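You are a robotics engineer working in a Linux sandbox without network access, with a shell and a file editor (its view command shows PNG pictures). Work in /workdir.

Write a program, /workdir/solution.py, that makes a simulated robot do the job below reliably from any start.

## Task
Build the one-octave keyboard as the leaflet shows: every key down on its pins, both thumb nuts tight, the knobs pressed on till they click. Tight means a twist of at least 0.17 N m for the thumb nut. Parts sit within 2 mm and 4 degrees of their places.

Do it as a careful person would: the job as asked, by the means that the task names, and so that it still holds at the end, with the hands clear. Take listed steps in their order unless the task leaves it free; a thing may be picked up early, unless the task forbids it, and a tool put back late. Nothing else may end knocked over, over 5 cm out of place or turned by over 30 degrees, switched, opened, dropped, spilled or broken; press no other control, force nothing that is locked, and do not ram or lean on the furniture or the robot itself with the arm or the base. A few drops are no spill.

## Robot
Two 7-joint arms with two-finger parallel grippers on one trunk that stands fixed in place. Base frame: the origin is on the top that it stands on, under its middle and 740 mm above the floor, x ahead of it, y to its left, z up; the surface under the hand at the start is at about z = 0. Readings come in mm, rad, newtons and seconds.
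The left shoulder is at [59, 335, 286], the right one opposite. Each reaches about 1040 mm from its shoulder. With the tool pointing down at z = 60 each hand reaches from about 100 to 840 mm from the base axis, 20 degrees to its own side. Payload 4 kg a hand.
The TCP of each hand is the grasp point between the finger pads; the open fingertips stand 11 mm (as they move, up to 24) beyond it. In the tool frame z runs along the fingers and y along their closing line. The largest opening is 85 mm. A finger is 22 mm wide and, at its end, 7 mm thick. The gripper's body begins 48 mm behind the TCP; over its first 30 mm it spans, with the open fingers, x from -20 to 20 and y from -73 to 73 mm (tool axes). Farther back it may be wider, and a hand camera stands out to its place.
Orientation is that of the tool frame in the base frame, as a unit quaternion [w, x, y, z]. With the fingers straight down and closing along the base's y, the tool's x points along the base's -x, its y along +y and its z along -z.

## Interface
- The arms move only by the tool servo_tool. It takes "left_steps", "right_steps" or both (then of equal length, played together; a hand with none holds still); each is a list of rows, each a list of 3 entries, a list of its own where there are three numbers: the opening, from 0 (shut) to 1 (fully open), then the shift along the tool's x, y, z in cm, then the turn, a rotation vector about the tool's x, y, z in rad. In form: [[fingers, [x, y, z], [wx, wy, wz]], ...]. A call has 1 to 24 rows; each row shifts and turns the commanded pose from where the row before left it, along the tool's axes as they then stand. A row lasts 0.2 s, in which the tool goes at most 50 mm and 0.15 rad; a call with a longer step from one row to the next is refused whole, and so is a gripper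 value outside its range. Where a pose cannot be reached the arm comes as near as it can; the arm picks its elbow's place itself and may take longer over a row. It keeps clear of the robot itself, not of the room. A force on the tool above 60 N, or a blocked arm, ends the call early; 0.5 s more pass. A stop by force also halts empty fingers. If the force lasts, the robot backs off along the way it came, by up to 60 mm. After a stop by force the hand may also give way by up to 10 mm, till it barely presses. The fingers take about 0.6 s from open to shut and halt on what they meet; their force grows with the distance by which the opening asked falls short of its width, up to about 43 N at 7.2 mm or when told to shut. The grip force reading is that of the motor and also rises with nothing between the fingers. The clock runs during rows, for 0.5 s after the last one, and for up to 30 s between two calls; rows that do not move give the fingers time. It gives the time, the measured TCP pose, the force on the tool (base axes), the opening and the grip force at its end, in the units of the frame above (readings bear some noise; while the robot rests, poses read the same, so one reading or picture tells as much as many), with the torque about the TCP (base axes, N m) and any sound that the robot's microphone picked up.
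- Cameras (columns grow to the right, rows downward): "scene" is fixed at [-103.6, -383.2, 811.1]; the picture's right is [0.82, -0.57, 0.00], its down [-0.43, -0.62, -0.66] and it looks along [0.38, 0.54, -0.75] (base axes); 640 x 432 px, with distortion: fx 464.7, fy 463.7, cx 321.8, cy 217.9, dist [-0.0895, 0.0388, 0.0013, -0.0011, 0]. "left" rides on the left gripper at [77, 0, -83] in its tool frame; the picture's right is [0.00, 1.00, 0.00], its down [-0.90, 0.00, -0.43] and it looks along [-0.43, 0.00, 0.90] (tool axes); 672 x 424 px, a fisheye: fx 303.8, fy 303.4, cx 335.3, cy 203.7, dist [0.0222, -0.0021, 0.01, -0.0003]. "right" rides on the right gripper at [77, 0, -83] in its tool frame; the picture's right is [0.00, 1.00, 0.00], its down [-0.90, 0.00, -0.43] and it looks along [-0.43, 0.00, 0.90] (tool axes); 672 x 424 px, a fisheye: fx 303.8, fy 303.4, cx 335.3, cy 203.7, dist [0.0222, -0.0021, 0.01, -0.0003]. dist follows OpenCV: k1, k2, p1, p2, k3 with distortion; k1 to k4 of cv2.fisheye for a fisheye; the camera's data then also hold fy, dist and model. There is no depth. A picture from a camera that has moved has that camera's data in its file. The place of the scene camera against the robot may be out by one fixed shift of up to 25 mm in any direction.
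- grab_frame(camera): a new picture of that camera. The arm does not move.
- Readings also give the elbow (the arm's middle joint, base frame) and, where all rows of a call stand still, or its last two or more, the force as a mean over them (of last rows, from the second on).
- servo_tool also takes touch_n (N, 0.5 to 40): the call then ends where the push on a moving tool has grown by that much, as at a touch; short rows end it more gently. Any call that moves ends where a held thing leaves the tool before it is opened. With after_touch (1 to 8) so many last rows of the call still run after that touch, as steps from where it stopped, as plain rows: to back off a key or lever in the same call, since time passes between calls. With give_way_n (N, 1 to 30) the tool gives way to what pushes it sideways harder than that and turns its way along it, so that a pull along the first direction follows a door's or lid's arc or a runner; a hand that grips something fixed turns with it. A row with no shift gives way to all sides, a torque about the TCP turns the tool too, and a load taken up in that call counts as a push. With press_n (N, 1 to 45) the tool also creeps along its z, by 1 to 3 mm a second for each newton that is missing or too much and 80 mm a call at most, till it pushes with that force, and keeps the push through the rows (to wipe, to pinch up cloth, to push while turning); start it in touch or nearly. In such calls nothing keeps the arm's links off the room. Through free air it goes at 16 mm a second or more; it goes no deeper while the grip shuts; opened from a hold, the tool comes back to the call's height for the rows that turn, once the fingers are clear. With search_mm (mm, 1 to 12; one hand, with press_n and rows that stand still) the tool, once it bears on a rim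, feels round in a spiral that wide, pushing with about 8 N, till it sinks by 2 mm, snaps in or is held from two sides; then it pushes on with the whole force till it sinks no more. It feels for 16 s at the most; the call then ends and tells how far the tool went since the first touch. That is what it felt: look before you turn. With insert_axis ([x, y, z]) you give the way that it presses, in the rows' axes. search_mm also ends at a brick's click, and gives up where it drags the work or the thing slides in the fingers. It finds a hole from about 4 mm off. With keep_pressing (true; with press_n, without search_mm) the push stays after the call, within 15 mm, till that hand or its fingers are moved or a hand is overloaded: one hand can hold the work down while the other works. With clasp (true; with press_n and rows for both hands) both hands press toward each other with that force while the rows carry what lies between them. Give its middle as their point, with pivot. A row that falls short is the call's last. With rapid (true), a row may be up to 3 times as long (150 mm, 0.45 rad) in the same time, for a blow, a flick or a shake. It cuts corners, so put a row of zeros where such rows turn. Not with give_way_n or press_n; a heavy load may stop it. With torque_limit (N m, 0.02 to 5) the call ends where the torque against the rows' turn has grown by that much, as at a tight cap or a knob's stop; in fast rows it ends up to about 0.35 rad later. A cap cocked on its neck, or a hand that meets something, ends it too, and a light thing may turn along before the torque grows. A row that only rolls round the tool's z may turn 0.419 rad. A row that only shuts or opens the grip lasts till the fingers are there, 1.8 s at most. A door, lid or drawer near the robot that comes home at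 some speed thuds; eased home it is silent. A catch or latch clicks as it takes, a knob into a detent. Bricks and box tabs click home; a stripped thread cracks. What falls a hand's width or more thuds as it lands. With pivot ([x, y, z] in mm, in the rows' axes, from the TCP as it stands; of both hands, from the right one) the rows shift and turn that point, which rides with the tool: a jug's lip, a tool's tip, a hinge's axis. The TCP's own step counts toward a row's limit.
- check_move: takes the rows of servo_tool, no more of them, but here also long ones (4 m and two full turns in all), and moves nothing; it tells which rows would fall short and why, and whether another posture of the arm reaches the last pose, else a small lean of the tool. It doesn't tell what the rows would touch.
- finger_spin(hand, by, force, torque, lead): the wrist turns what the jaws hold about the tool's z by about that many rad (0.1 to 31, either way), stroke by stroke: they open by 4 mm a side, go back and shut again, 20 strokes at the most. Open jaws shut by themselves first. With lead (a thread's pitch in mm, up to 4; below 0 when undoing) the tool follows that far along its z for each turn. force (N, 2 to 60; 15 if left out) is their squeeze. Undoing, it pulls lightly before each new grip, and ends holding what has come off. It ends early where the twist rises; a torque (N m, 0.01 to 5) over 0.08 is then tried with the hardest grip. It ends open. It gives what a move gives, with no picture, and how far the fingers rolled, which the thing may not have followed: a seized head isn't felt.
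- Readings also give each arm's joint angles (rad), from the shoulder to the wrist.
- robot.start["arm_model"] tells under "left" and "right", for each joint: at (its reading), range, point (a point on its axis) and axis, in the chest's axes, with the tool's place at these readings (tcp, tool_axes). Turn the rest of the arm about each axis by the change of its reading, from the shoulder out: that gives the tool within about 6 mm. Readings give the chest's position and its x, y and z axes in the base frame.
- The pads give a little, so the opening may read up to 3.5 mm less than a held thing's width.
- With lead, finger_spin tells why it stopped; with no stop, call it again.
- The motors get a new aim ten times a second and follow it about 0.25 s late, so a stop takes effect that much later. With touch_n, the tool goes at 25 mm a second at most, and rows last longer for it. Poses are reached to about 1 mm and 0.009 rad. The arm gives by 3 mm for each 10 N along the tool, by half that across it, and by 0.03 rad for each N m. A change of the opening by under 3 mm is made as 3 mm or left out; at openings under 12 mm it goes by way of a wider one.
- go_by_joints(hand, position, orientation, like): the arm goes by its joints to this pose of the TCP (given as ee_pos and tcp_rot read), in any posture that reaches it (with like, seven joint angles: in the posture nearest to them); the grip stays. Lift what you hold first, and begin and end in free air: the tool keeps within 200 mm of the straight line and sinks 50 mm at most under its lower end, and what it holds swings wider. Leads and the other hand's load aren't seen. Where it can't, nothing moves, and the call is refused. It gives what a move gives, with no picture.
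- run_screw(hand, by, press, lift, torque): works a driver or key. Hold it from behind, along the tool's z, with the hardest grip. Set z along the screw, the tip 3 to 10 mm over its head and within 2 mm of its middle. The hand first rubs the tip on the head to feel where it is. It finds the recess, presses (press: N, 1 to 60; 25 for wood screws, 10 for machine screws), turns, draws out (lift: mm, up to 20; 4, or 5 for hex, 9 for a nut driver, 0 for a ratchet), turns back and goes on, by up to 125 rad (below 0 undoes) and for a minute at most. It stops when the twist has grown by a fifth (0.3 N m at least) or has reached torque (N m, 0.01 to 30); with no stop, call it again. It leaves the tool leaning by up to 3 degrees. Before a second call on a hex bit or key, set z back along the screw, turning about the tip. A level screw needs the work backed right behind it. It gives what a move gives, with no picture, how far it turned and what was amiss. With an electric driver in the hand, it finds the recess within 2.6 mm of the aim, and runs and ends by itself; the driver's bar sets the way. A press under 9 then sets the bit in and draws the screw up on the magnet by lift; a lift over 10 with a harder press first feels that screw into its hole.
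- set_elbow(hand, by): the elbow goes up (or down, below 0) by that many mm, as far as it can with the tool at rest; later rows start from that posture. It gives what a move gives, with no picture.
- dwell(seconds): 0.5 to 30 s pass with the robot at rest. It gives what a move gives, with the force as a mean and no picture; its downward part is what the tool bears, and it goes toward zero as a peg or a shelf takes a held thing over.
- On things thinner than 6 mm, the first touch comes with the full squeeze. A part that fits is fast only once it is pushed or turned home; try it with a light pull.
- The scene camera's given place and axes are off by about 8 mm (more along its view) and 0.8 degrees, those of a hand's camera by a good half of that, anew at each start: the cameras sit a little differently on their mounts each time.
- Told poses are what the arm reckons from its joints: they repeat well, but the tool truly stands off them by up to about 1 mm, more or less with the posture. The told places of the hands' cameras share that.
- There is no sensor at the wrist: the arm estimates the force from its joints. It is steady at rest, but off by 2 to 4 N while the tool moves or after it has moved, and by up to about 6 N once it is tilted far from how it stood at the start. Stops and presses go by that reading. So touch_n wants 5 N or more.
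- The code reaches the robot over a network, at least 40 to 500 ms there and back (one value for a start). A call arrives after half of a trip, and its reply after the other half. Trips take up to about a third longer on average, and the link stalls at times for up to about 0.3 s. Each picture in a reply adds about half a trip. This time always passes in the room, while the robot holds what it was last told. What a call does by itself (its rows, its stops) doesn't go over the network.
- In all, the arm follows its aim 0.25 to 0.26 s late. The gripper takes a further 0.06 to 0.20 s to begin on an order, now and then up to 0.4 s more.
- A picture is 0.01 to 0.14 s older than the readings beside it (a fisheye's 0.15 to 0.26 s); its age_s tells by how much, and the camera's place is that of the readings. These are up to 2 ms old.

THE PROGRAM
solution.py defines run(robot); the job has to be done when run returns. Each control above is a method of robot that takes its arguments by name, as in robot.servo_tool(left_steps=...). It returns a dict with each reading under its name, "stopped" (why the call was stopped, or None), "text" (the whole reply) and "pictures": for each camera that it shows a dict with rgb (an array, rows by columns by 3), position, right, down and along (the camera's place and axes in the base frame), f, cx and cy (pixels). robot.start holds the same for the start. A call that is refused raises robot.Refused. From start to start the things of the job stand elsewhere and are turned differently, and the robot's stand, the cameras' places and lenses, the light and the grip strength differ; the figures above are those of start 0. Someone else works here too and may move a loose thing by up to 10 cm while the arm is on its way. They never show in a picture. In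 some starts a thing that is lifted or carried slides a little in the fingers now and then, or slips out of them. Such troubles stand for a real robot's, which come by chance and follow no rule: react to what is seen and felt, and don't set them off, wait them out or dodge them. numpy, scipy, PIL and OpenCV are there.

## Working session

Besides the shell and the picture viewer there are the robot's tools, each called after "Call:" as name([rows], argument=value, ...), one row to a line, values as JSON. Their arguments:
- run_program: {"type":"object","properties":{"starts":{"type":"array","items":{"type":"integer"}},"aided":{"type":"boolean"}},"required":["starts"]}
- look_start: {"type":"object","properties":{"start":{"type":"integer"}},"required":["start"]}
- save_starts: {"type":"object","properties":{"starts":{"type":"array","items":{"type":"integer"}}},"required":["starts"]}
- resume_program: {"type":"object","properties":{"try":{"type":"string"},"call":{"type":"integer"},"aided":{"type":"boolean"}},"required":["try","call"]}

Start 0 reads:
clock: 0.0
left_ee_pos: [417.9, 191.1, 263.6]
left_tcp_rot: [0.0, 0.001, 1.0, 0.0]
left_contact_force: [0.0, 0.0, 0.0]
left_wrist_torque: [0.0, 0.0, 0.0]
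left_finger_gap: 85.2
left_grip_force: 0.0
left_joint angles: [-0.225, 0.318, -0.777, 1.726, 0.237, 1.196, 2.527]
left_elbow: [182.9, 365.1, 687.0]
right_ee_pos: [444.5, -119.0, 329.6]
right_tcp_rot: [0.0, 0.001, 1.0, 0.0]
right_contact_force: [0.0, 0.0, 0.0]
right_wrist_torque: [0.0, 0.0, 0.0]
right_finger_gap: 85.2
right_grip_force: 0.0
right_joint angles: [0.087, 0.372, -0.613, 1.398, 0.213, 1.438, 2.445]
right_elbow: [208.9, -324.0, 679.0]
chest position: [-0.0, 0.2, 285.9]
chest axes: [[1.0, -0.0004, 0.0], [0.0004, 1.0, 0.0], [0.0, 0.0, 1.0]]
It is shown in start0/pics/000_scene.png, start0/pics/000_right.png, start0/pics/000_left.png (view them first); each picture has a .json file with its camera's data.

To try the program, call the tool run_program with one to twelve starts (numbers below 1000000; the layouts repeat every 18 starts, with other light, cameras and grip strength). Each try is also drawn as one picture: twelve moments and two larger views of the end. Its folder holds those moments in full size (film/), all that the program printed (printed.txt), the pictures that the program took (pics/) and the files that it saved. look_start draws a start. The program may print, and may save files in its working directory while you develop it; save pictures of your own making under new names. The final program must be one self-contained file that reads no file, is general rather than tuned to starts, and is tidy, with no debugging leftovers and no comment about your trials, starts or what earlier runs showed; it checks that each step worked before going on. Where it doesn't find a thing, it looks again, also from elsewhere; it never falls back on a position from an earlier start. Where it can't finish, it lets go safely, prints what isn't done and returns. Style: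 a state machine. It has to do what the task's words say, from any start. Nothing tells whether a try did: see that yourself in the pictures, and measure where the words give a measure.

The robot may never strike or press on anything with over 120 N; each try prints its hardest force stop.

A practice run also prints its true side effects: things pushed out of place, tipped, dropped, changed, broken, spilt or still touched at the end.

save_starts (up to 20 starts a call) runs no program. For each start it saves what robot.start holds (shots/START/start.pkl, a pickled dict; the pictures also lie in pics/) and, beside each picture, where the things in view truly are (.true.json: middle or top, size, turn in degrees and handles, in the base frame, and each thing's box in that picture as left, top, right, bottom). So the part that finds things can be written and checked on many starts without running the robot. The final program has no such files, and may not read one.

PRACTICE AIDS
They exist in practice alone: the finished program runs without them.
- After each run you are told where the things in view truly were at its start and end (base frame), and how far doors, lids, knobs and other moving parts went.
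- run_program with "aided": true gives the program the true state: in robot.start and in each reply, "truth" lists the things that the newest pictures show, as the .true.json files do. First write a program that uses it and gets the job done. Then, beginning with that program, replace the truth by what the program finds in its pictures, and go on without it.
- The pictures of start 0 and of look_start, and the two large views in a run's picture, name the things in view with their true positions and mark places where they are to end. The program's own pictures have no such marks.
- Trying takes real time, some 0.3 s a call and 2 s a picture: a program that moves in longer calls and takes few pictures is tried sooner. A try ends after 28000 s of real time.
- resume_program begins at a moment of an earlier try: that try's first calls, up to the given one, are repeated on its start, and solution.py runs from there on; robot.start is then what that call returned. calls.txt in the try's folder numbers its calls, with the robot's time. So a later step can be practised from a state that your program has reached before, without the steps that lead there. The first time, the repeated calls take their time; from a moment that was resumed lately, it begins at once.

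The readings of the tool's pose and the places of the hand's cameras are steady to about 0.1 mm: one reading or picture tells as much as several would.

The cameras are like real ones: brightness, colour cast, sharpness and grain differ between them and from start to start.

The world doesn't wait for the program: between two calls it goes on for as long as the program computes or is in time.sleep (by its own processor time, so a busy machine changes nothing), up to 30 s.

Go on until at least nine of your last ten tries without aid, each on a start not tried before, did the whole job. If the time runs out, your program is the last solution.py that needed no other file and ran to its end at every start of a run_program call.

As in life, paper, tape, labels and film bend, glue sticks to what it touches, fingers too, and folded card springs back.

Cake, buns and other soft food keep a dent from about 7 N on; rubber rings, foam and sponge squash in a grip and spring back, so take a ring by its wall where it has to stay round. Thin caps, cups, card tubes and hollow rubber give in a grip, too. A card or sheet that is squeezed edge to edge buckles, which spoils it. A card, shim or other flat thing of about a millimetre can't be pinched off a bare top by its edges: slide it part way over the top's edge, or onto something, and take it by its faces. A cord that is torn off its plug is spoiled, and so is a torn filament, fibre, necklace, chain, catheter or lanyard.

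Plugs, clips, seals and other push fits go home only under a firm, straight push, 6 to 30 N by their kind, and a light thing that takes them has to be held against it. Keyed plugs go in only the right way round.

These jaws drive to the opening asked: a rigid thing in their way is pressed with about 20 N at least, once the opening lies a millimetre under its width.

```bash
cd /workdir; ls -laR . | head -50; cat start0/pics/*.json; nproc; python3 -V; pip list 2>/dev/null
```

```text
.:
total 16
drwxr-xr-x  4 agent agent 4096 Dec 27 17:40 .
drwxr-xr-x 22 root  root  4096 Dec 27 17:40 ..
drwxr-xr-x  2 agent agent 4096 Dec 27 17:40 pics
drwxr-xr-x  3 agent agent 4096 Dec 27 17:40 start0

./pics:
total 8
drwxr-xr-x 2 agent agent 4096 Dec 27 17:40 .
drwxr-xr-x 4 agent agent 4096 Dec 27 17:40 ..

./start0:
total 12
drwxr-xr-x 3 agent agent 4096 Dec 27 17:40 .
drwxr-xr-x 4 agent agent 4096 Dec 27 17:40 ..
drwxr-xr-x 2 agent agent 4096 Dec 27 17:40 pics

./start0/pics:
total 1296
drwxr-xr-x 2 agent agent   4096 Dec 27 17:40 .
drwxr-xr-x 3 agent agent   4096 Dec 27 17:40 ..
-rw-r--r-- 1 agent agent    265 Jan  1  1970 000_left.json
-rw-r--r-- 1 agent agent 423484 Jan  1  1970 000_left.png
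-rw-r--r-- 1 agent agent    268 Jan  1  1970 000_right.json
-rw-r--r-- 1 agent agent 446869 Jan  1  1970 000_right.png
-rw-r--r-- 1 agent agent    276 Jan  1  1970 000_scene.json
-rw-r--r-- 1 agent agent 426980 Jan  1  1970 000_scene.png
{"position": [341.5, 191.5, 346.8], "right": [0.0007, 1.0, 0.0014], "down": [0.9033, -0.0012, 0.429], "along": [0.429, 0.0009, -0.9033], "f": 303.8, "cx": 335.3, "cy": 203.7, "fy": 303.4, "dist": [0.0222, -0.0021, 0.01, -0.0003], "model": "fisheye", "age_s": 0.242}{"position": [367.2, -119.4, 412.0], "right": [0.0011, 1.0, 0.0011], "down": [0.9032, -0.0014, 0.4292], "along": [0.4292, 0.0005, -0.9032], "f": 303.8, "cx": 335.3, "cy": 203.7, "fy": 303.4, "dist": [0.0222, -0.0021, 0.01, -0.0003], "model": "fisheye", "age_s": 0.207}{"position": [-103.6, -383.2, 811.1], "right": [0.8205, -0.5717, 0.0], "down": [-0.4308, -0.6183, -0.6573], "along": [0.3758, 0.5393, -0.7536], "f": 464.7, "cx": 321.8, "cy": 217.9, "fy": 463.7, "dist": [-0.0895, 0.0388, 0.0013, -0.0011, 0], "model": "radial", "age_s": 0.029}2
Python 3.13.15
```

View /workdir/start0/pics/000_scene.png

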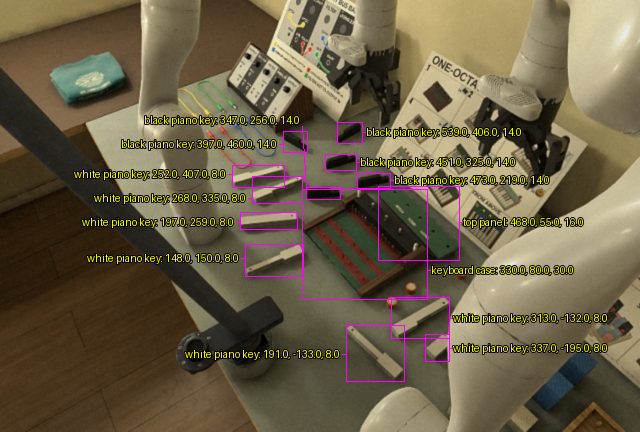

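View /workdir/start0/pics/000_right.png

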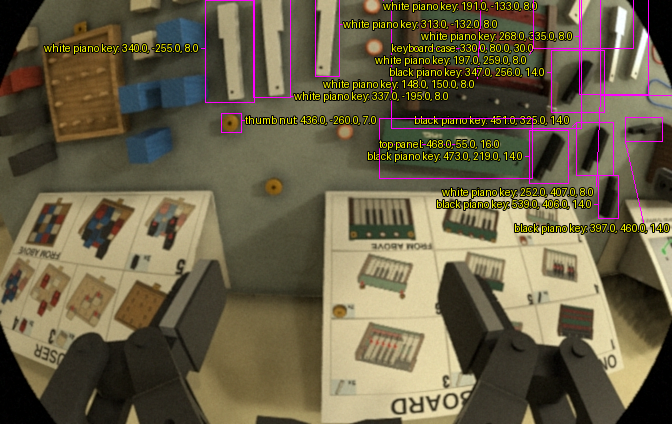

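View /workdir/start0/pics/000_left.png

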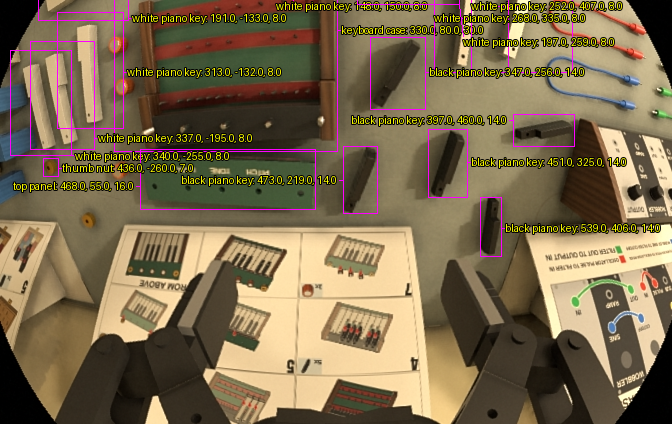

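Call:
save_starts(starts=[0,1,2,3,4,5,6,7,8,9,10,11,12,13,14,15,16,17])

```text
shots/0: start.pkl, pics/000_scene.true.json, pics/000_right.true.json, pics/000_left.true.json
shots/1: start.pkl, pics/000_scene.true.json, pics/000_right.true.json, pics/000_left.true.json
shots/2: start.pkl, pics/000_scene.true.json, pics/000_right.true.json, pics/000_left.true.json
shots/3: start.pkl, pics/000_scene.true.json, pics/000_right.true.json, pics/000_left.true.json
shots/4: start.pkl, pics/000_scene.true.json, pics/000_right.true.json, pics/000_left.true.json
shots/5: start.pkl, pics/000_scene.true.json, pics/000_right.true.json, pics/000_left.true.json
shots/6: start.pkl, pics/000_scene.true.json, pics/000_right.true.json, pics/000_left.true.json
shots/7: start.pkl, pics/000_scene.true.json, pics/000_right.true.json, pics/000_left.true.json
shots/8: start.pkl, pics/000_scene.true.json, pics/000_right.true.json, pics/000_left.true.json
shots/9: start.pkl, pics/000_scene.true.json, pics/000_right.true.json, pics/000_left.true.json
shots/10: start.pkl, pics/000_scene.true.json, pics/000_right.true.json, pics/000_left.true.json
shots/11: start.pkl, pics/000_scene.true.json, pics/000_right.true.json, pics/000_left.true.json
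shots/12: start.pkl, pics/000_scene.true.json, pics/000_right.true.json, pics/000_left.true.json
shots/13: start.pkl, pics/000_scene.true.json, pics/000_right.true.json, pics/000_left.true.json
shots/14: start.pkl, pics/000_scene.true.json, pics/000_right.true.json, pics/000_left.true.json
shots/15: start.pkl, pics/000_scene.true.json, pics/000_right.true.json, pics/000_left.true.json
shots/16: start.pkl, pics/000_scene.true.json, pics/000_right.true.json, pics/000_left.true.json
shots/17: start.pkl, pics/000_scene.true.json, pics/000_right.true.json, pics/000_left.true.json
```

```bash
cd /workdir; python3 -c "
import numpy, scipy, cv2, PIL; print(numpy.__version__, scipy.__version__, cv2.__version__, PIL.__version__)"; python3 -c "import matplotlib" ; free -g
```

```text
2.3.5 1.16.1 4.12.0 12.3.0
               total        used        free      shared  buff/cache   available
Mem:               3           0           3           0           0           3
Swap:              0           0           0
Traceback (most recent call last):
  File "<string>", line 1, in <module>
    import matplotlib
ModuleNotFoundError: No module named 'matplotlib'
```

```bash
cd /workdir; ls shots/0 shots/0/pics; cat shots/0/pics/000_scene.true.json; echo; python3 -c "
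import pickle
d=pickle.load(open('shots/0/start.pkl','rb'))
for k,v in d.items():
    if k=='pictures':
        for c,p in v.items():
            print(c,{kk:(vv if kk!='rgb' else vv.shape) for kk,vv in p.items()})
    else: print(k,repr(v))
"
```

```text
shots/0:
pics
start.pkl

shots/0/pics:
000_left.json
000_left.png
000_left.true.json
000_right.json
000_right.png
000_right.true.json
000_scene.json
000_scene.png
000_scene.true.json
{"time_s": 0.0, "things": [{"name": "keyboard case", "centre": [330.0, 80.0, 30.0], "size": [222.0, 172.0, 60.0], "yaw": -90.0, "tilt": 0, "foot_top_z": [0.0, 61.0], "box": [302, 189, 427, 299]}, {"name": "white piano key", "centre": [313.0, -132.0, 8.0], "size": [22.0, 128.0, 16.0], "yaw": -95.0, "tilt": 0, "foot_top_z": [0.0, 16.0], "box": [391, 297, 449, 338]}, {"name": "white piano key", "centre": [148.0, 150.0, 8.0], "size": [22.0, 128.0, 16.0], "yaw": 83.0, "tilt": 0, "foot_top_z": [0.0, 16.0], "box": [245, 244, 303, 276]}, {"name": "white piano key", "centre": [252.0, 407.0, 8.0], "size": [22.0, 128.0, 16.0], "yaw": -103.0, "tilt": 0, "foot_top_z": [0.0, 16.0], "box": [232, 165, 284, 187]}, {"name": "white piano key", "centre": [340.0, -255.0, 8.0], "size": [22.0, 128.0, 16.0], "yaw": -88.0, "tilt": 0, "foot_top_z": [0.0, 16.0]}, {"name": "white piano key", "centre": [191.0, -133.0, 8.0], "size": [22.0, 128.0, 16.0], "yaw": 8.0, "tilt": 0, "foot_top_z": [0.0, 16.0], "box": [346, 325, 404, 381]}, {"name": "white piano key", "centre": [268.0, 335.0, 8.0], "size": [22.0, 128.0, 16.0], "yaw": -95.0, "tilt": 0, "foot_top_z": [0.0, 16.0], "box": [252, 176, 302, 203]}, {"name": "white piano key", "centre": [337.0, -195.0, 8.0], "size": [22.0, 128.0, 16.0], "yaw": -87.0, "tilt": 0, "foot_top_z": [0.0, 16.0], "box": [425, 334, 449, 361]}, {"name":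 "white piano key", "centre": [197.0, 259.0, 8.0], "size": [22.0, 128.0, 16.0], "yaw": -117.0, "tilt": 0, "foot_top_z": [0.0, 16.0], "box": [240, 212, 297, 229]}, {"name": "black piano key", "centre": [539.0, 406.0, 14.0], "size": [11.0, 82.0, 28.0], "yaw": 96.0, "tilt": 0, "foot_top_z": [0.0, 28.0], "box": [337, 122, 362, 143]}, {"name": "black piano key", "centre": [347.0, 256.0, 14.0], "size": [11.0, 82.0, 28.0], "yaw": -118.0, "tilt": 0, "foot_top_z": [0.0, 28.0], "box": [306, 187, 340, 199]}, {"name": "black piano key", "centre": [473.0, 219.0, 14.0], "size": [11.0, 82.0, 28.0], "yaw": -109.0, "tilt": 0, "foot_top_z": [0.0, 28.0], "box": [357, 173, 390, 188]}, {"name": "black piano key", "centre": [451.0, 325.0, 14.0], "size": [11.0, 82.0, 28.0], "yaw": -102.0, "tilt": 0, "foot_top_z": [0.0, 28.0], "box": [325, 154, 356, 170]}, {"name": "black piano key", "centre": [397.0, 460.0, 14.0], "size": [11.0, 82.0, 28.0], "yaw": -166.0, "tilt": 0, "foot_top_z": [0.0, 28.0], "box": [283, 131, 307, 152]}, {"name": "top panel", "centre": [468.0, 55.0, 16.0], "size": [222.0, 58.0, 14.0], "yaw": -94.0, "tilt": 0, "foot_top_z": [9.0, 23.0], "box": [378, 186, 459, 260]}, {"name": "thumb nut", "centre": [436.0, -260.0, 7.0], "size": [24.0, 24.0, 14.0], "yaw": 3.0, "tilt": 0, "foot_top_z": [0.0, 14.0]}]}
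stopped None
text 'clock: 0.0\nleft_ee_pos: [417.9, 191.1, 263.6]\nleft_tcp_rot: [0.0, 0.001, 1.0, 0.0]\nleft_contact_force: [0.0, 0.0, 0.0]\nleft_wrist_torque: [0.0, 0.0, 0.0]\nleft_finger_gap: 85.2\nleft_grip_force: 0.0\nleft_joint angles: [-0.225, 0.318, -0.777, 1.726, 0.237, 1.196, 2.527]\nleft_elbow: [182.9, 365.1, 687.0]\nright_ee_pos: [444.5, -119.0, 329.6]\nright_tcp_rot: [0.0, 0.001, 1.0, 0.0]\nright_contact_force: [0.0, 0.0, 0.0]\nright_wrist_torque: [0.0, 0.0, 0.0]\nright_finger_gap: 85.2\nright_grip_force: 0.0\nright_joint angles: [0.087, 0.372, -0.613, 1.398, 0.213, 1.438, 2.445]\nright_elbow: [208.9, -324.0, 679.0]\nchest position: [-0.0, 0.2, 285.9]\nchest axes: [[1.0, -0.0004, 0.0], [0.0004, 1.0, 0.0], [0.0, 0.0, 1.0]]'
clock 0.0
left_ee_pos [417.9, 191.1, 263.6]
left_tcp_rot [0.0, 0.001, 1.0, 0.0]
left_contact_force [0.0, 0.0, 0.0]
left_wrist_torque [0.0, 0.0, 0.0]
left_finger_gap 85.2
left_grip_force 0.0
left_joint angles [-0.225, 0.318, -0.777, 1.726, 0.237, 1.196, 2.527]
left_elbow [182.9, 365.1, 687.0]
right_ee_pos [444.5, -119.0, 329.6]
right_tcp_rot [0.0, 0.001, 1.0, 0.0]
right_contact_force [0.0, 0.0, 0.0]
right_wrist_torque [0.0, 0.0, 0.0]
right_finger_gap 85.2
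right_grip_force 0.0
right_joint angles [0.087, 0.372, -0.613, 1.398, 0.213, 1.438, 2.445]
right_elbow [208.9, -324.0, 679.0]
chest position [-0.0, 0.2, 285.9]
chest axes [[1.0, -0.0004, 0.0], [0.0004, 1.0, 0.0], [0.0, 0.0, 1.0]]
scene {'position': array([-103.6, -383.2,  811.1]), 'right': array([ 0.8205, -0.5717,  0.    ]), 'down': array([-0.4308, -0.6183, -0.6573]), 'along': array([ 0.3758,  0.5393, -0.7536]), 'f': 464.7, 'cx': 321.8, 'cy': 217.9, 'fy': 463.7, 'dist': array([-0.0895,  0.0388,  0.0013, -0.0011,  0.    ]), 'model': 'radial', 'age_s': 0.029, 'rgb': (432, 640, 3)}
right {'position': array([ 367.2, -119.4,  412. ]), 'right': array([0.0011, 1.    , 0.0011]), 'down': array([ 0.9032, -0.0014,  0.4292]), 'along': array([ 4.292e-01,  5.000e-04, -9.032e-01]), 'f': 303.8, 'cx': 335.3, 'cy': 203.7, 'fy': 303.4, 'dist': array([ 0.0222, -0.0021,  0.01  , -0.0003]), 'model': 'fisheye', 'age_s': 0.207, 'rgb': (424, 672, 3)}
left {'position': array([341.5, 191.5, 346.8]), 'right': array([7.0e-04, 1.0e+00, 1.4e-03]), 'down': array([ 0.9033, -0.0012,  0.429 ]), 'along': array([ 4.290e-01,  9.000e-04, -9.033e-01]), 'f': 303.8, 'cx': 335.3, 'cy': 203.7, 'fy': 303.4, 'dist': array([ 0.0222, -0.0021,  0.01  , -0.0003]), 'model': 'fisheye', 'age_s': 0.242, 'rgb': (424, 672, 3)}
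arm_model {'left': {'at': [-0.2248, 0.31782, -0.77632, 1.72578, 0.23754, 1.19573, 2.52776], 'range': [[-3.05433, 3.05433], [-2.19911, 2.19911], [-3.05433, 3.05433], [0.03491, 2.53073], [-3.05433, 3.05433], [-2.04204, 2.04204], [-3.05433, 3.05433]], 'point': [[60.0, 330.0, -128.3], [58.8, 335.2, 0.0], [121.5, 356.1, 199.9], [182.5, 365.4, 401.1], [337.8, 248.2, 326.0], [418.2, 191.3, 287.2], [418.0, 191.2, 119.7]], 'axis': [[0.0, 0.0, -1.0], [-0.2229, 0.9748, 0.0], [0.3047, 0.0697, 0.9499], [0.4898, 0.8439, -0.219], [0.7601, -0.5364, -0.3669], [0.5766, 0.8171, 0.0], [-0.0005, 0.0003, -1.0]], 'slides': [False, False, False, False, False, False, False], 'tcp': [417.9, 191.2, -22.3], 'tool_axes': [[-1.0, 0.0007, 0.0005], [0.0007, 1.0, 0.0003], [-0.0005, 0.0003, -1.0]]}, 'right': {'at': [0.08674, 0.37123, -0.61279, 1.39818, 0.21223, 1.43798, 2.44538], 'range': [[-3.05433, 3.05433], [-2.19911, 2.19911], [-3.05433, 3.05433], [0.03491, 2.53073], [-3.05433, 3.05433], [-2.04204, 2.04204], [-3.05433, 3.05433]], 'point': [[60.0, -330.0, -128.3], [60.5, -335.4, 0.0], [137.1, -335.1, 196.1], [209.2, -323.6, 393.5], [364.0, -186.3, 367.2], [444.5, -118.9, 353.2], [444.4, -118.8, 185.7]], 'axis': [[0.0, 0.0, 1.0], [-0.0867, 0.9962, 0.0], [-0.3614, -0.0314, -0.9319], [-0.6049, 0.7685, 0.2087], [-0.7611, -0.635, 0.1323], [-0.6406, 0.7679, -0.0002], [-0.0002, 0.0001, 1.0]], 'slides': [False, False, False, False, False, False, False], 'tcp': [444.5, -118.8, 43.7], 'tool_axes': [[-1.0, 0.001, -0.0002], [0.001, 1.0, -0.0001], [0.0002, -0.0001, -1.0]]}}
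```

```bash
cd /workdir; mkdir -p tmp; cat > tools_montage.py <<'E'
import sys,cv2,numpy as np
def montage(files,cols,out,scale=1.0):
    ims=[cv2.imread(f) if isinstance(f,str) else f for f in files]
    h=max(i.shape[0] for i in ims);w=max(i.shape[1] for i in ims)
    rows=(len(ims)+cols-1)//cols
    M=np.zeros((rows*h,cols*w,3),np.uint8)
    for k,i in enumerate(ims):
        M[(k//cols)*h:(k//cols)*h+i.shape[0],(k%cols)*w:(k%cols)*w+i.shape[1]]=i
    if scale!=1: M=cv2.resize(M,None,fx=scale,fy=scale,interpolation=cv2.INTER_CUBIC if scale>1 else cv2.INTER_AREA)
    cv2.imwrite(out,M)
if __name__=='__main__':
    montage(sys.argv[4:],int(sys.argv[2]),sys.argv[1],float(sys.argv[3]))
E
python3 tools_montage.py tmp/m1.png 3 1 shots/{0,1,2,3,4,5,6,7,8}/pics/000_scene.png
python3 tools_montage.py tmp/m2.png 3 1 shots/{9,10,11,12,13,14,15,16,17}/pics/000_scene.png
python3 - <<'E'
import json,pickle
for s in range(18):
    seen={}
    for c in ['scene','left','right']:
        for t in json.load(open(f'/workdir/shots/{s}/pics/000_{c}.true.json'))['things']:
            seen[(t['name'],tuple(t['centre']))]=t
    d=pickle.load(open(f'/workdir/shots/{s}/start.pkl','rb'))
    print('--',s,d['left_ee_pos'],d['right_ee_pos'],d['chest position'],d['pictures']['scene']['position'])
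    for n in sorted(set(k[0] for k in seen)):
        print('  ',n,[(int(t['centre'][0]),int(t['centre'][1]),int(t['centre'][2]),int(t['yaw']),t['tilt']) if t['tilt'] else (int(t['centre'][0]),int(t['centre'][1]),int(t['yaw'])) for k,t in seen.items() if k[0]==n])
E
```

```text
-- 0 [417.9, 191.1, 263.6] [444.5, -119.0, 329.6] [-0.0, 0.2, 285.9] [-103.6 -383.2  811.1]
   black piano key [(539, 406, 96), (347, 256, -118), (473, 219, -109), (451, 325, -102), (397, 460, -166)]
   keyboard case [(330, 80, -90)]
   thumb nut [(436, -260, 3)]
   top panel [(468, 55, -94)]
   white piano key [(313, -132, -95), (148, 150, 83), (252, 407, -103), (340, -255, -88), (191, -133, 8), (268, 335, -95), (337, -195, -87), (197, 259, -117)]
-- 1 [559.3, 493.4, 246.9] [448.5, -102.8, 298.4] [-0.1, -0.1, 285.7] [109.  883.3 611.8]
   black piano key [(591, 359, -106), (448, 253, 76), (579, 429, 63), (400, 448, -151), (475, 352, -157)]
   keyboard case [(330, 80, -90)]
   thumb nut [(593, -215, 10)]
   top panel [(487, 82, -91)]
   white piano key [(388, -84, 115), (160, 211, 92), (159, 400, -97), (269, -238, -94), (148, -6, -71), (317, 350, -84), (180, -158, -92), (232, 270, -83)]
-- 2 [373.3, -44.7, 353.4] [498.7, -335.4, 244.5] [-0.2, -0.1, 285.8] [  -29.2 -1086.9   676.4]
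   black piano key [(374, -347, -69), (448, -234, -80), (439, -151, -86), (501, -43, -170), (451, -117, -93)]
   keyboard case [(212, -410, 94)]
   thumb nut [(610, -719, 116)]
   top panel [(482, -406, -92)]
   white piano key [(378, -482, -164), (311, -250, -74), (144, -161, 120), (332, -718, -113), (303, -592, -89), (304, -189, -91), (143, -683, 175), (375, -60, -5)]
-- 3 [460.9, 425.5, 335.7] [454.6, -68.7, 263.6] [-0.1, -0.1, 285.8] [ 87.2 859.8 735.9]
   black piano key [(384, 62, 3), (289, 397, 120), (479, 245, -37), (427, 322, -102), (489, 389, -92)]
   keyboard case [(213, 114, 5)]
   thumb nut [(437, -321, 46)]
   top panel [(480, 80, -90)]
   white piano key [(322, -126, -94), (184, 351, 162), (440, 463, 54), (133, -221, -110), (300, -13, -89), (299, 305, -94), (323, -205, -67), (369, 255, -85)]
-- 4 [424.0, 176.9, 320.6] [482.1, -250.7, 319.7] [0.0, -0.0, 285.8] [-478.8 -737.5 1420.9]
   black piano key [(555, 267, 100), (470, 219, -76), (135, 231, -35), (488, 341, 130), (383, 364, -18)]
   keyboard case [(332, -23, -87)]
   thumb nut [(472, -357, 71)]
   top panel [(478, -7, -86)]
   white piano key [(337, -192, -80), (271, 123, 91), (306, 289, -90), (231, -333, -82), (169, 45, -171), (313, 235, -90), (320, -272, -79), (247, 183, -86)]
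-- 5 [515.7, 169.8, 259.9] [457.5, -293.4, 353.6] [0.0, -0.1, 285.8] [ -82.3 -436.4  905. ]
   black piano key [(459, 123, -93), (432, 200, -87), (477, 238, 88), (626, 289, 131), (399, 315, -112)]
   keyboard case [(342, -24, -86)]
   thumb nut [(428, -181, -42)]
   top panel [(487, -22, -90)]
   white piano key [(325, -224, -89), (312, 141, -89), (234, 295, 108), (224, -348, -100), (327, -179, -89), (150, 72, -160), (196, -289, -85), (285, 206, -92)]
-- 6 [365.0, 88.7, 346.4] [469.5, -273.2, 333.3] [0.0, 0.1, 285.8] [ -25.  -784.   397.4]
   black piano key [(573, 303, -150), (447, 169, -103), (400, 247, -9), (468, 366, 57), (461, 260, 39)]
   keyboard case [(329, -26, -86)]
   thumb nut [(433, -341, -57)]
   top panel [(476, -9, -86)]
   white piano key [(294, -220, -86), (316, 130, -98), (292, 304, -114), (246, -341, -93), (331, -176, -90), (294, 234, -86), (305, -293, -88), (309, 179, -90)]
-- 7 [430.6, 160.3, 294.2] [424.5, -176.5, 277.2] [-0.1, -0.0, 285.8] [ -58.5  130.9 1031.6]
   black piano key [(567, 311, -32), (443, 220, -121), (441, 399, -173), (464, 311, -102), (514, 391, -2)]
   keyboard case [(338, 33, -93)]
   thumb nut [(301, -143, -60)]
   top panel [(480, 30, -90)]
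   white piano key [(402, -184, 94), (318, 219, -97), (308, 371, -102), (380, -296, -81), (172, -6, 178), (324, 285, -86), (300, -234, 90), (152, 139, 20)]
-- 8 [446.6, 108.3, 289.0] [487.6, -240.2, 261.2] [-0.0, -0.1, 285.8] [-109.7 -574.8  847.6]
   black piano key [(371, 384, -65), (427, 193, 80), (502, 249, -17), (54, 141, -28), (424, 270, 69)]
   keyboard case [(281, -41, -93)]
   thumb nut [(212, -202, -51)]
   top panel [(439, 26, -91)]
   white piano key [(385, -342, 180), (203, 110, -89), (298, 318, -92), (64, -129, 172), (134, 18, -23), (262, 259, -90), (194, -287, -90), (275, 164, -90)]
-- 9 [444.6, 118.0, 281.9] [372.7, -269.4, 356.4] [0.1, 0.0, 286.0] [-337.7 -708.9 1048.8]
   black piano key [(435, 144, -90), (448, 179, -90), (422, 249, -163), (154, 155, 136), (283, 246, -121)]
   keyboard case [(275, -19, -10)]
   thumb nut [(531, -308, 89)]
   top panel [(459, -60, -92)]
   white piano key [(207, -237, -88), (266, 130, -102), (486, 268, -170), (302, -345, -99), (266, -180, -90), (420, 386, 75), (282, -289, -89), (309, 187, -90)]
-- 10 [449.6, 98.8, 250.6] [466.7, -278.4, 318.8] [-0.1, 0.0, 285.8] [-181.2 -404.5  886.8]
   black piano key [(474, 124, -83), (464, 180, 127), (423, 272, -120), (332, 197, 72), (555, 307, 55)]
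   keyboard case [(337, -19, -93)]
   thumb nut [(501, -342, 10)]
   top panel [(480, -20, -90)]
   white piano key [(127, -141, 76), (302, 133, -94), (423, 354, -82), (284, -226, -101), (340, -171, -90), (280, 293, -58), (401, -304, -70), (144, 67, -23)]
-- 11 [367.0, 83.2, 331.8] [480.5, -254.1, 311.8] [0.0, -0.0, 285.9] [  25.  -446.3  897. ]
   black piano key [(469, 175, -94), (183, 112, 42), (341, 237, -72), (588, 228, 43), (416, 82, -17)]
   keyboard case [(254, -57, -1)]
   thumb nut [(286, 67, 45)]
   top panel [(480, -20, -90)]
   white piano key [(326, -221, -96), (307, 130, -89), (198, 244, 88), (312, -342, -99), (308, -176, -90), (384, 289, 93), (356, -281, -96), (309, 187, -90)]
-- 12 [459.7, 290.1, 272.2] [447.0, -106.8, 321.6] [-0.1, 0.1, 285.6] [-112.6  181.5 1298.1]
   black piano key [(131, 188, -2), (430, 196, -97), (436, 359, -51), (505, 285, -111), (341, 376, 39)]
   keyboard case [(280, 30, -90)]
   thumb nut [(350, -207, 4)]
   top panel [(438, 51, -92)]
   white piano key [(196, -188, -89), (306, 174, -88), (200, 359, -72), (332, -275, -85), (228, -129, -83), (255, 285, -92), (254, -228, -89), (269, 216, -87)]
-- 13 [369.4, 72.0, 343.6] [485.0, -245.9, 275.9] [-0.0, -0.1, 285.8] [ 91.5 817.4 650.4]
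   black piano key [(422, 369, 67), (567, 267, -35), (381, 188, -115), (459, 246, -72), (506, 361, -162)]
   keyboard case [(309, -19, 96)]
   thumb nut [(303, -230, 144)]
   top panel [(480, -20, -90)]
   white piano key [(456, -240, 174), (321, 132, -85), (349, 299, 84), (329, -353, -92), (301, -173, -94), (320, 249, -90), (286, -279, -89), (84, 109, 131)]
-- 14 [426.6, 173.5, 281.8] [468.8, -275.1, 311.9] [0.0, -0.0, 286.0] [  37.9 -486.7  900. ]
   black piano key [(460, 119, -119), (435, 200, 54), (559, 288, -34), (495, 296, 7), (424, 293, -5)]
   keyboard case [(294, -29, -92)]
   thumb nut [(452, -341, -121)]
   top panel [(447, -57, -90)]
   white piano key [(340, -225, -95), (207, 126, -95), (329, 327, -80), (338, -335, 106), (326, -174, -94), (271, 246, -72), (315, -273, -94), (317, 179, -86)]
-- 15 [429.8, 162.6, 267.4] [417.5, -193.9, 334.9] [-0.0, 0.1, 285.8] [105.9 783.2 456.8]
   black piano key [(479, 151, -8), (550, 290, 12), (456, 236, -63), (457, 336, -69), (370, 337, -8)]
   keyboard case [(343, -12, -89)]
   thumb nut [(435, -252, 124)]
   top panel [(480, -20, -90)]
   white piano key [(640, -283, 62), (282, 134, -91), (235, 281, -89), (346, -341, -105), (91, -159, -45), (311, 233, -97), (328, -272, -90), (325, 178, -91)]
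-- 16 [438.8, 138.3, 275.4] [463.9, -283.3, 326.9] [-0.1, -0.1, 285.8] [ -17.8 1140.1  532.1]
   black piano key [(419, -240, -10), (247, 306, -85), (513, 258, -115), (609, 305, 142), (80, 148, 111)]
   keyboard case [(318, -31, -88)]
   thumb nut [(563, -296, -22)]
   top panel [(483, 55, -90)]
   white piano key [(289, -218, -92), (290, 137, -87), (434, 294, -171), (307, -351, -96), (308, -176, -90), (332, 241, -80), (296, -288, -89), (333, 186, -89)]
-- 17 [429.5, 164.3, 254.4] [430.1, -163.1, 331.1] [0.0, -0.1, 285.7] [ -14.9 -341.9  876. ]
   black piano key [(447, 160, -95), (614, 250, 177), (515, 260, -81), (447, 349, -126), (396, 264, -114)]
   keyboard case [(271, -17, -6)]
   thumb nut [(484, -209, 50)]
   top panel [(481, -16, -87)]
   white piano key [(243, -234, -87), (216, 123, -81), (276, 290, -97), (326, -324, -88), (211, -176, -84), (132, 223, 99), (342, -281, -89), (321, 194, -102)]
```

View /workdir/tmp/m1.png

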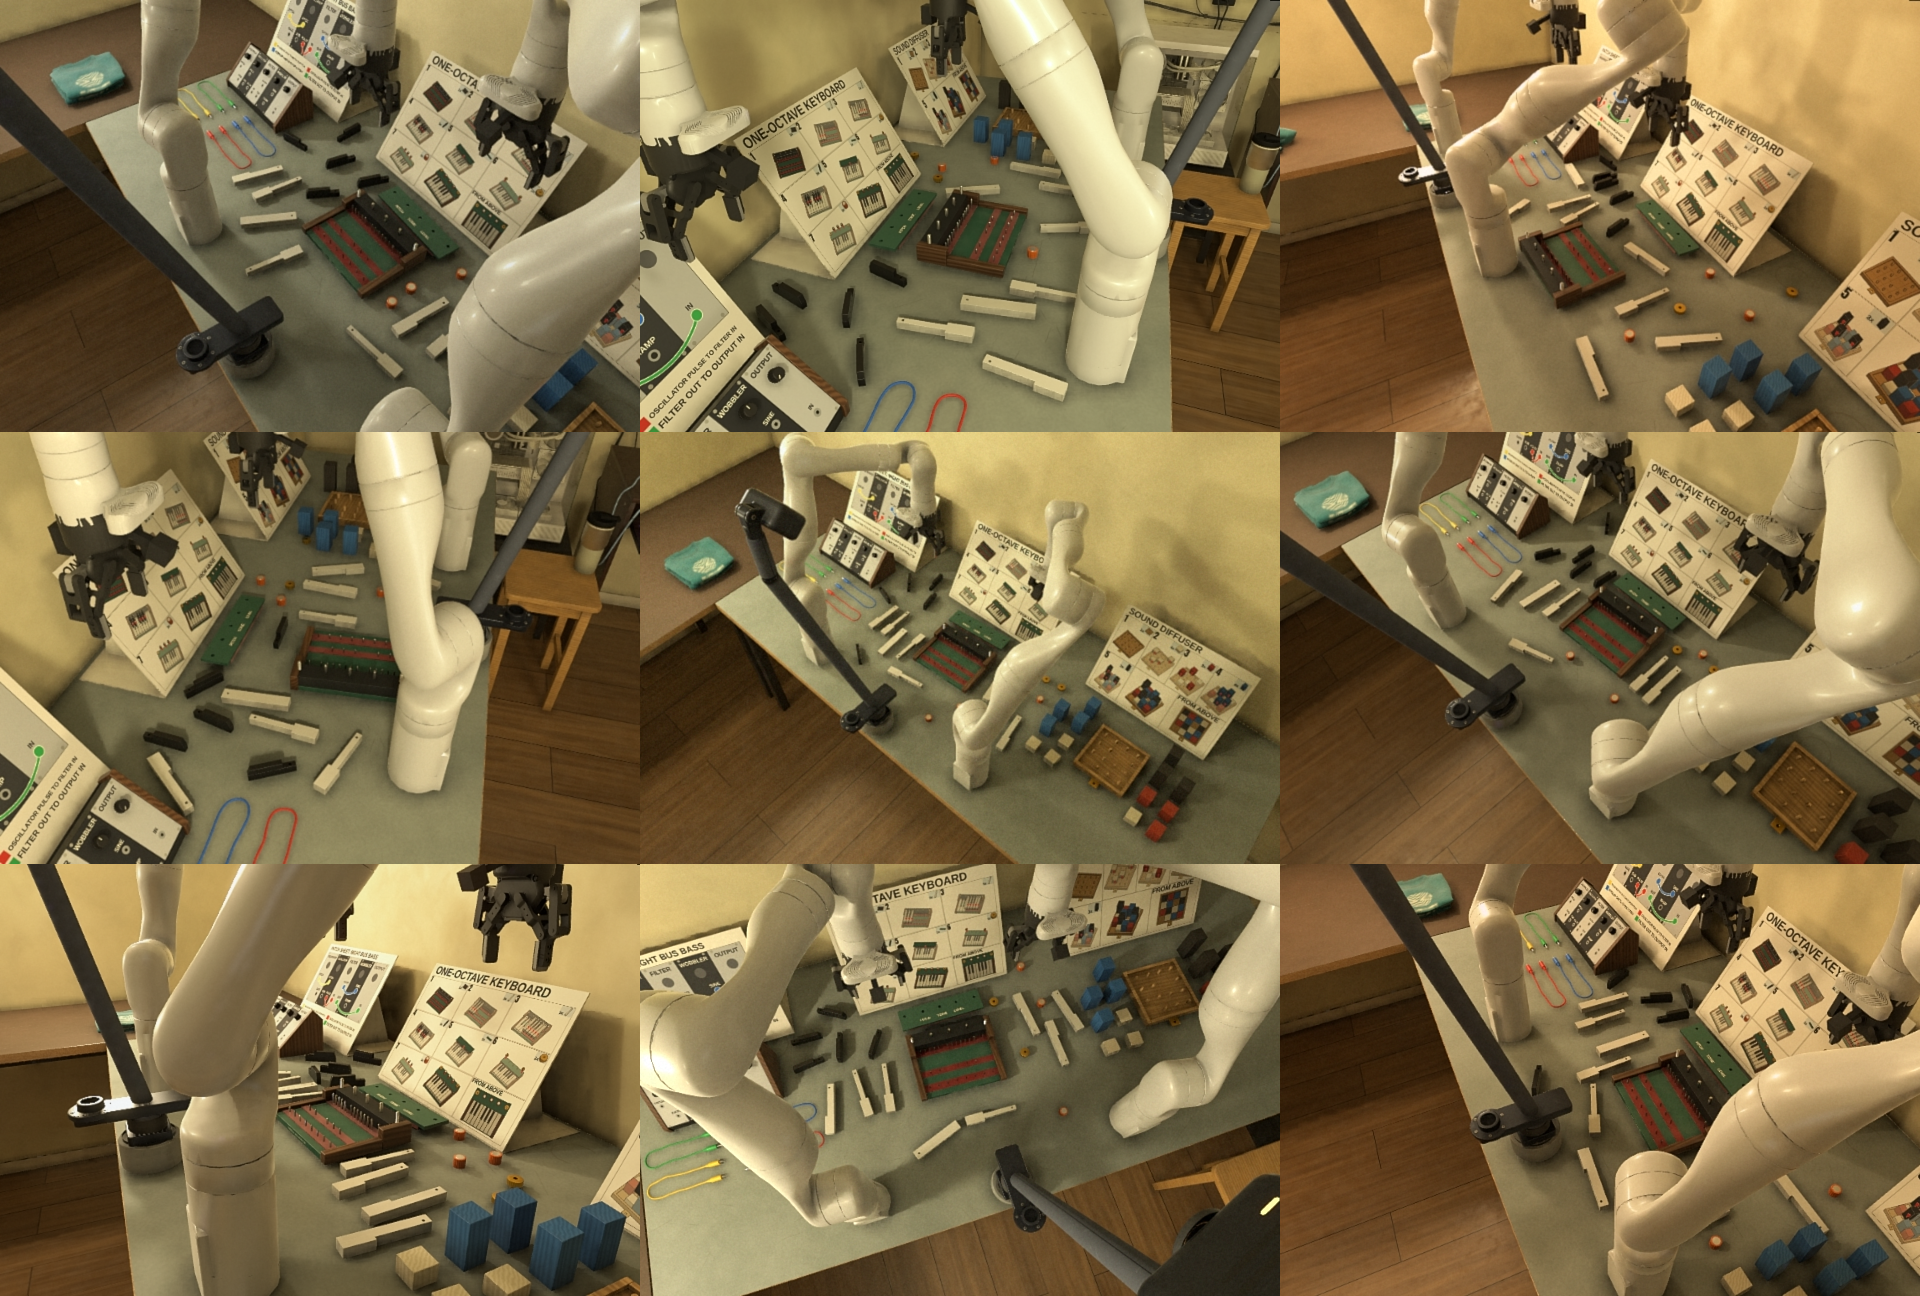

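View /workdir/tmp/m2.png

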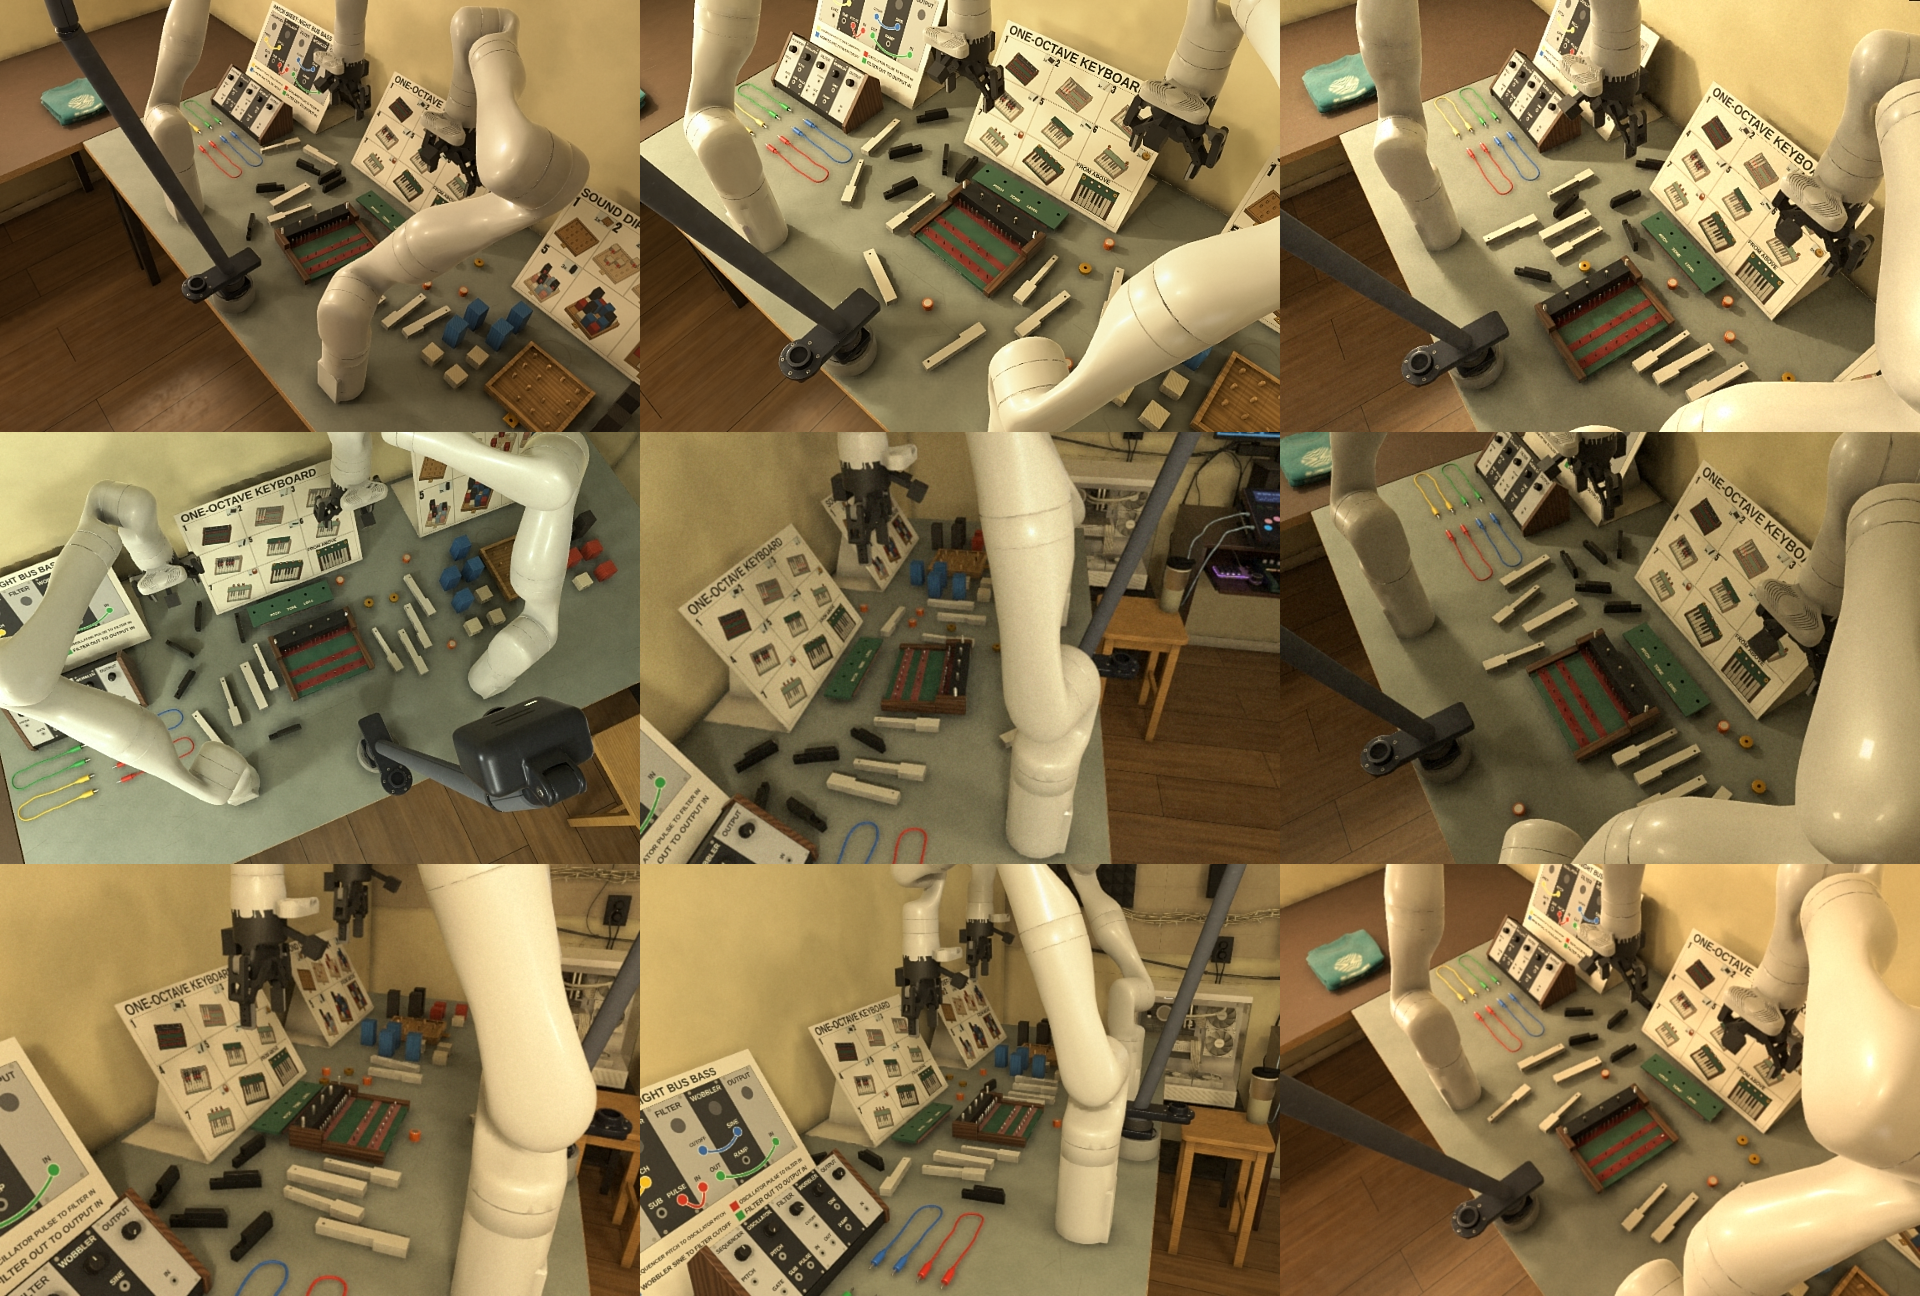

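```bash
cd /workdir; mkdir -p dev; cat > dev/base.py <<'E'
import math, time, pickle
import numpy as np, cv2
from scipy.spatial.transform import Rotation as Rot

def quat_R(q):
    return Rot.from_quat([q[1],q[2],q[3],q[0]]).as_matrix()
def R_quat(R):
    x,y,z,w=Rot.from_matrix(R).as_quat(); return [float(w),float(x),float(y),float(z)]
def Rz(a):
    c,s=math.cos(a),math.sin(a); return np.array([[c,-s,0],[s,c,0],[0,0,1.]])
def Ry(a):
    c,s=math.cos(a),math.sin(a); return np.array([[c,0,s],[0,1,0],[-s,0,c]])
def Rx(a):
    c,s=math.cos(a),math.sin(a); return np.array([[1,0,0],[0,c,-s],[0,s,c]])
DOWN=np.diag([-1.,1,-1])
def down(yaw=0,pitch=0):
    return Rz(yaw)@Ry(-pitch)@DOWN
CAM=np.array([77,0,-83.])
class Arm:
    def __init__(s,robot,side):
        s.robot=robot; s.side=side; s.take(robot.start); s.p=s.mp.copy(); s.R=s.mR.copy(); s.g=1.0
    def take(s,r):
        s.r=r
        s.mp=np.array(r[s.side+'_ee_pos'],float); s.mR=quat_R(r[s.side+'_tcp_rot'])
    def rows(s,p,R,step=45,turn=0.14,g=None):
        p=np.array(p,float)
        rv=Rot.from_matrix(s.R.T@R).as_rotvec()
        n=max(1,int(math.ceil(max(np.linalg.norm(p-s.p)/step,np.linalg.norm(rv)/turn))))
        out=[];d=(p-s.p)/n;Rc=s.R
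        if g is not None: s.g=g
        for i in range(n):
            out.append([s.g,[float(v) for v in Rc.T@d/10],[float(v) for v in rv/n]])
            Rc=Rc@Rot.from_rotvec(rv/n).as_matrix()
        s.p=p;s.R=R
        return out
    def go(s,p,R=None,step=45,turn=0.14,g=None,**kw):
        rows=s.rows(p,s.R if R is None else R,step,turn,g)
        for i in range(0,len(rows),24):
            t=time.time()
            r=s.robot.servo_tool(**{s.side+'_steps':rows[i:i+24]},**kw); s.take(r)
            print(s.side,'go',np.round(s.p,1),'->',s.mp,np.round(Rot.from_matrix(s.R.T@s.mR).as_rotvec(),4),r['stopped'],'clock',r['clock'],'real %.2f'%(time.time()-t),list(r.get('pictures',{})))
            if r['stopped']: break
        return r
    def look(s,name):
        t=time.time()
        r=s.robot.grab_frame(camera=s.side)
        pic=r['pictures'][s.side]
        pickle.dump(r,open(name+'.pkl','wb'))
        cv2.imwrite(name+'.png',pic['rgb'][:,:,::-1])
        print('look',name,'real %.2f'%(time.time()-t))
        return pic
E
cat > dev/survey1.py <<'E'
def run(robot):
    L=Arm(robot,'left');R=Arm(robot,'right')
    r=L.go([350,420,300]); print(r['text']); print(r.keys())
    def cam(A,c,yaw,pitch):
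        Rm=down(yaw,pitch); A.go(np.array(c)-Rm@CAM,Rm)
    cam(R,[400,30,330],0,0.35); R.look('leaf0')
    print(R.r['text'])
    cam(R,[430,110,260],0,0.45); R.look('leaf1')
    cam(R,[430,-40,260],0,0.45); R.look('leaf2')
    cam(R,[430,30,200],0,0.45); R.look('leaf3')
    cam(R,[330,80,300],0,-0.445); R.look('case0')
    cam(R,[330,80,190],0,-0.445); R.look('case1')
    cam(R,[250,80,190],0,0); R.look('case2')
    cam(R,[250,20,160],0,0); R.look('case3')
    cam(R,[470,55,190],0,-0.445); R.look('panel')
    cam(R,[330,-190,190],0,-0.445); R.look('keysR')
    cam(R,[330,-190,420],0,-0.445); R.look('keysRhigh')
    R.go([350,-300,300],down())
    cam(L,[430,300,190],0,-0.445); L.look('black')
    cam(L,[250,300,190],0,-0.445); L.look('keysL')
    cam(L,[330,300,420],0,-0.445); L.look('keysLhigh')
E
cat dev/base.py dev/survey1.py > solution.py
```

```text
(no output)
```

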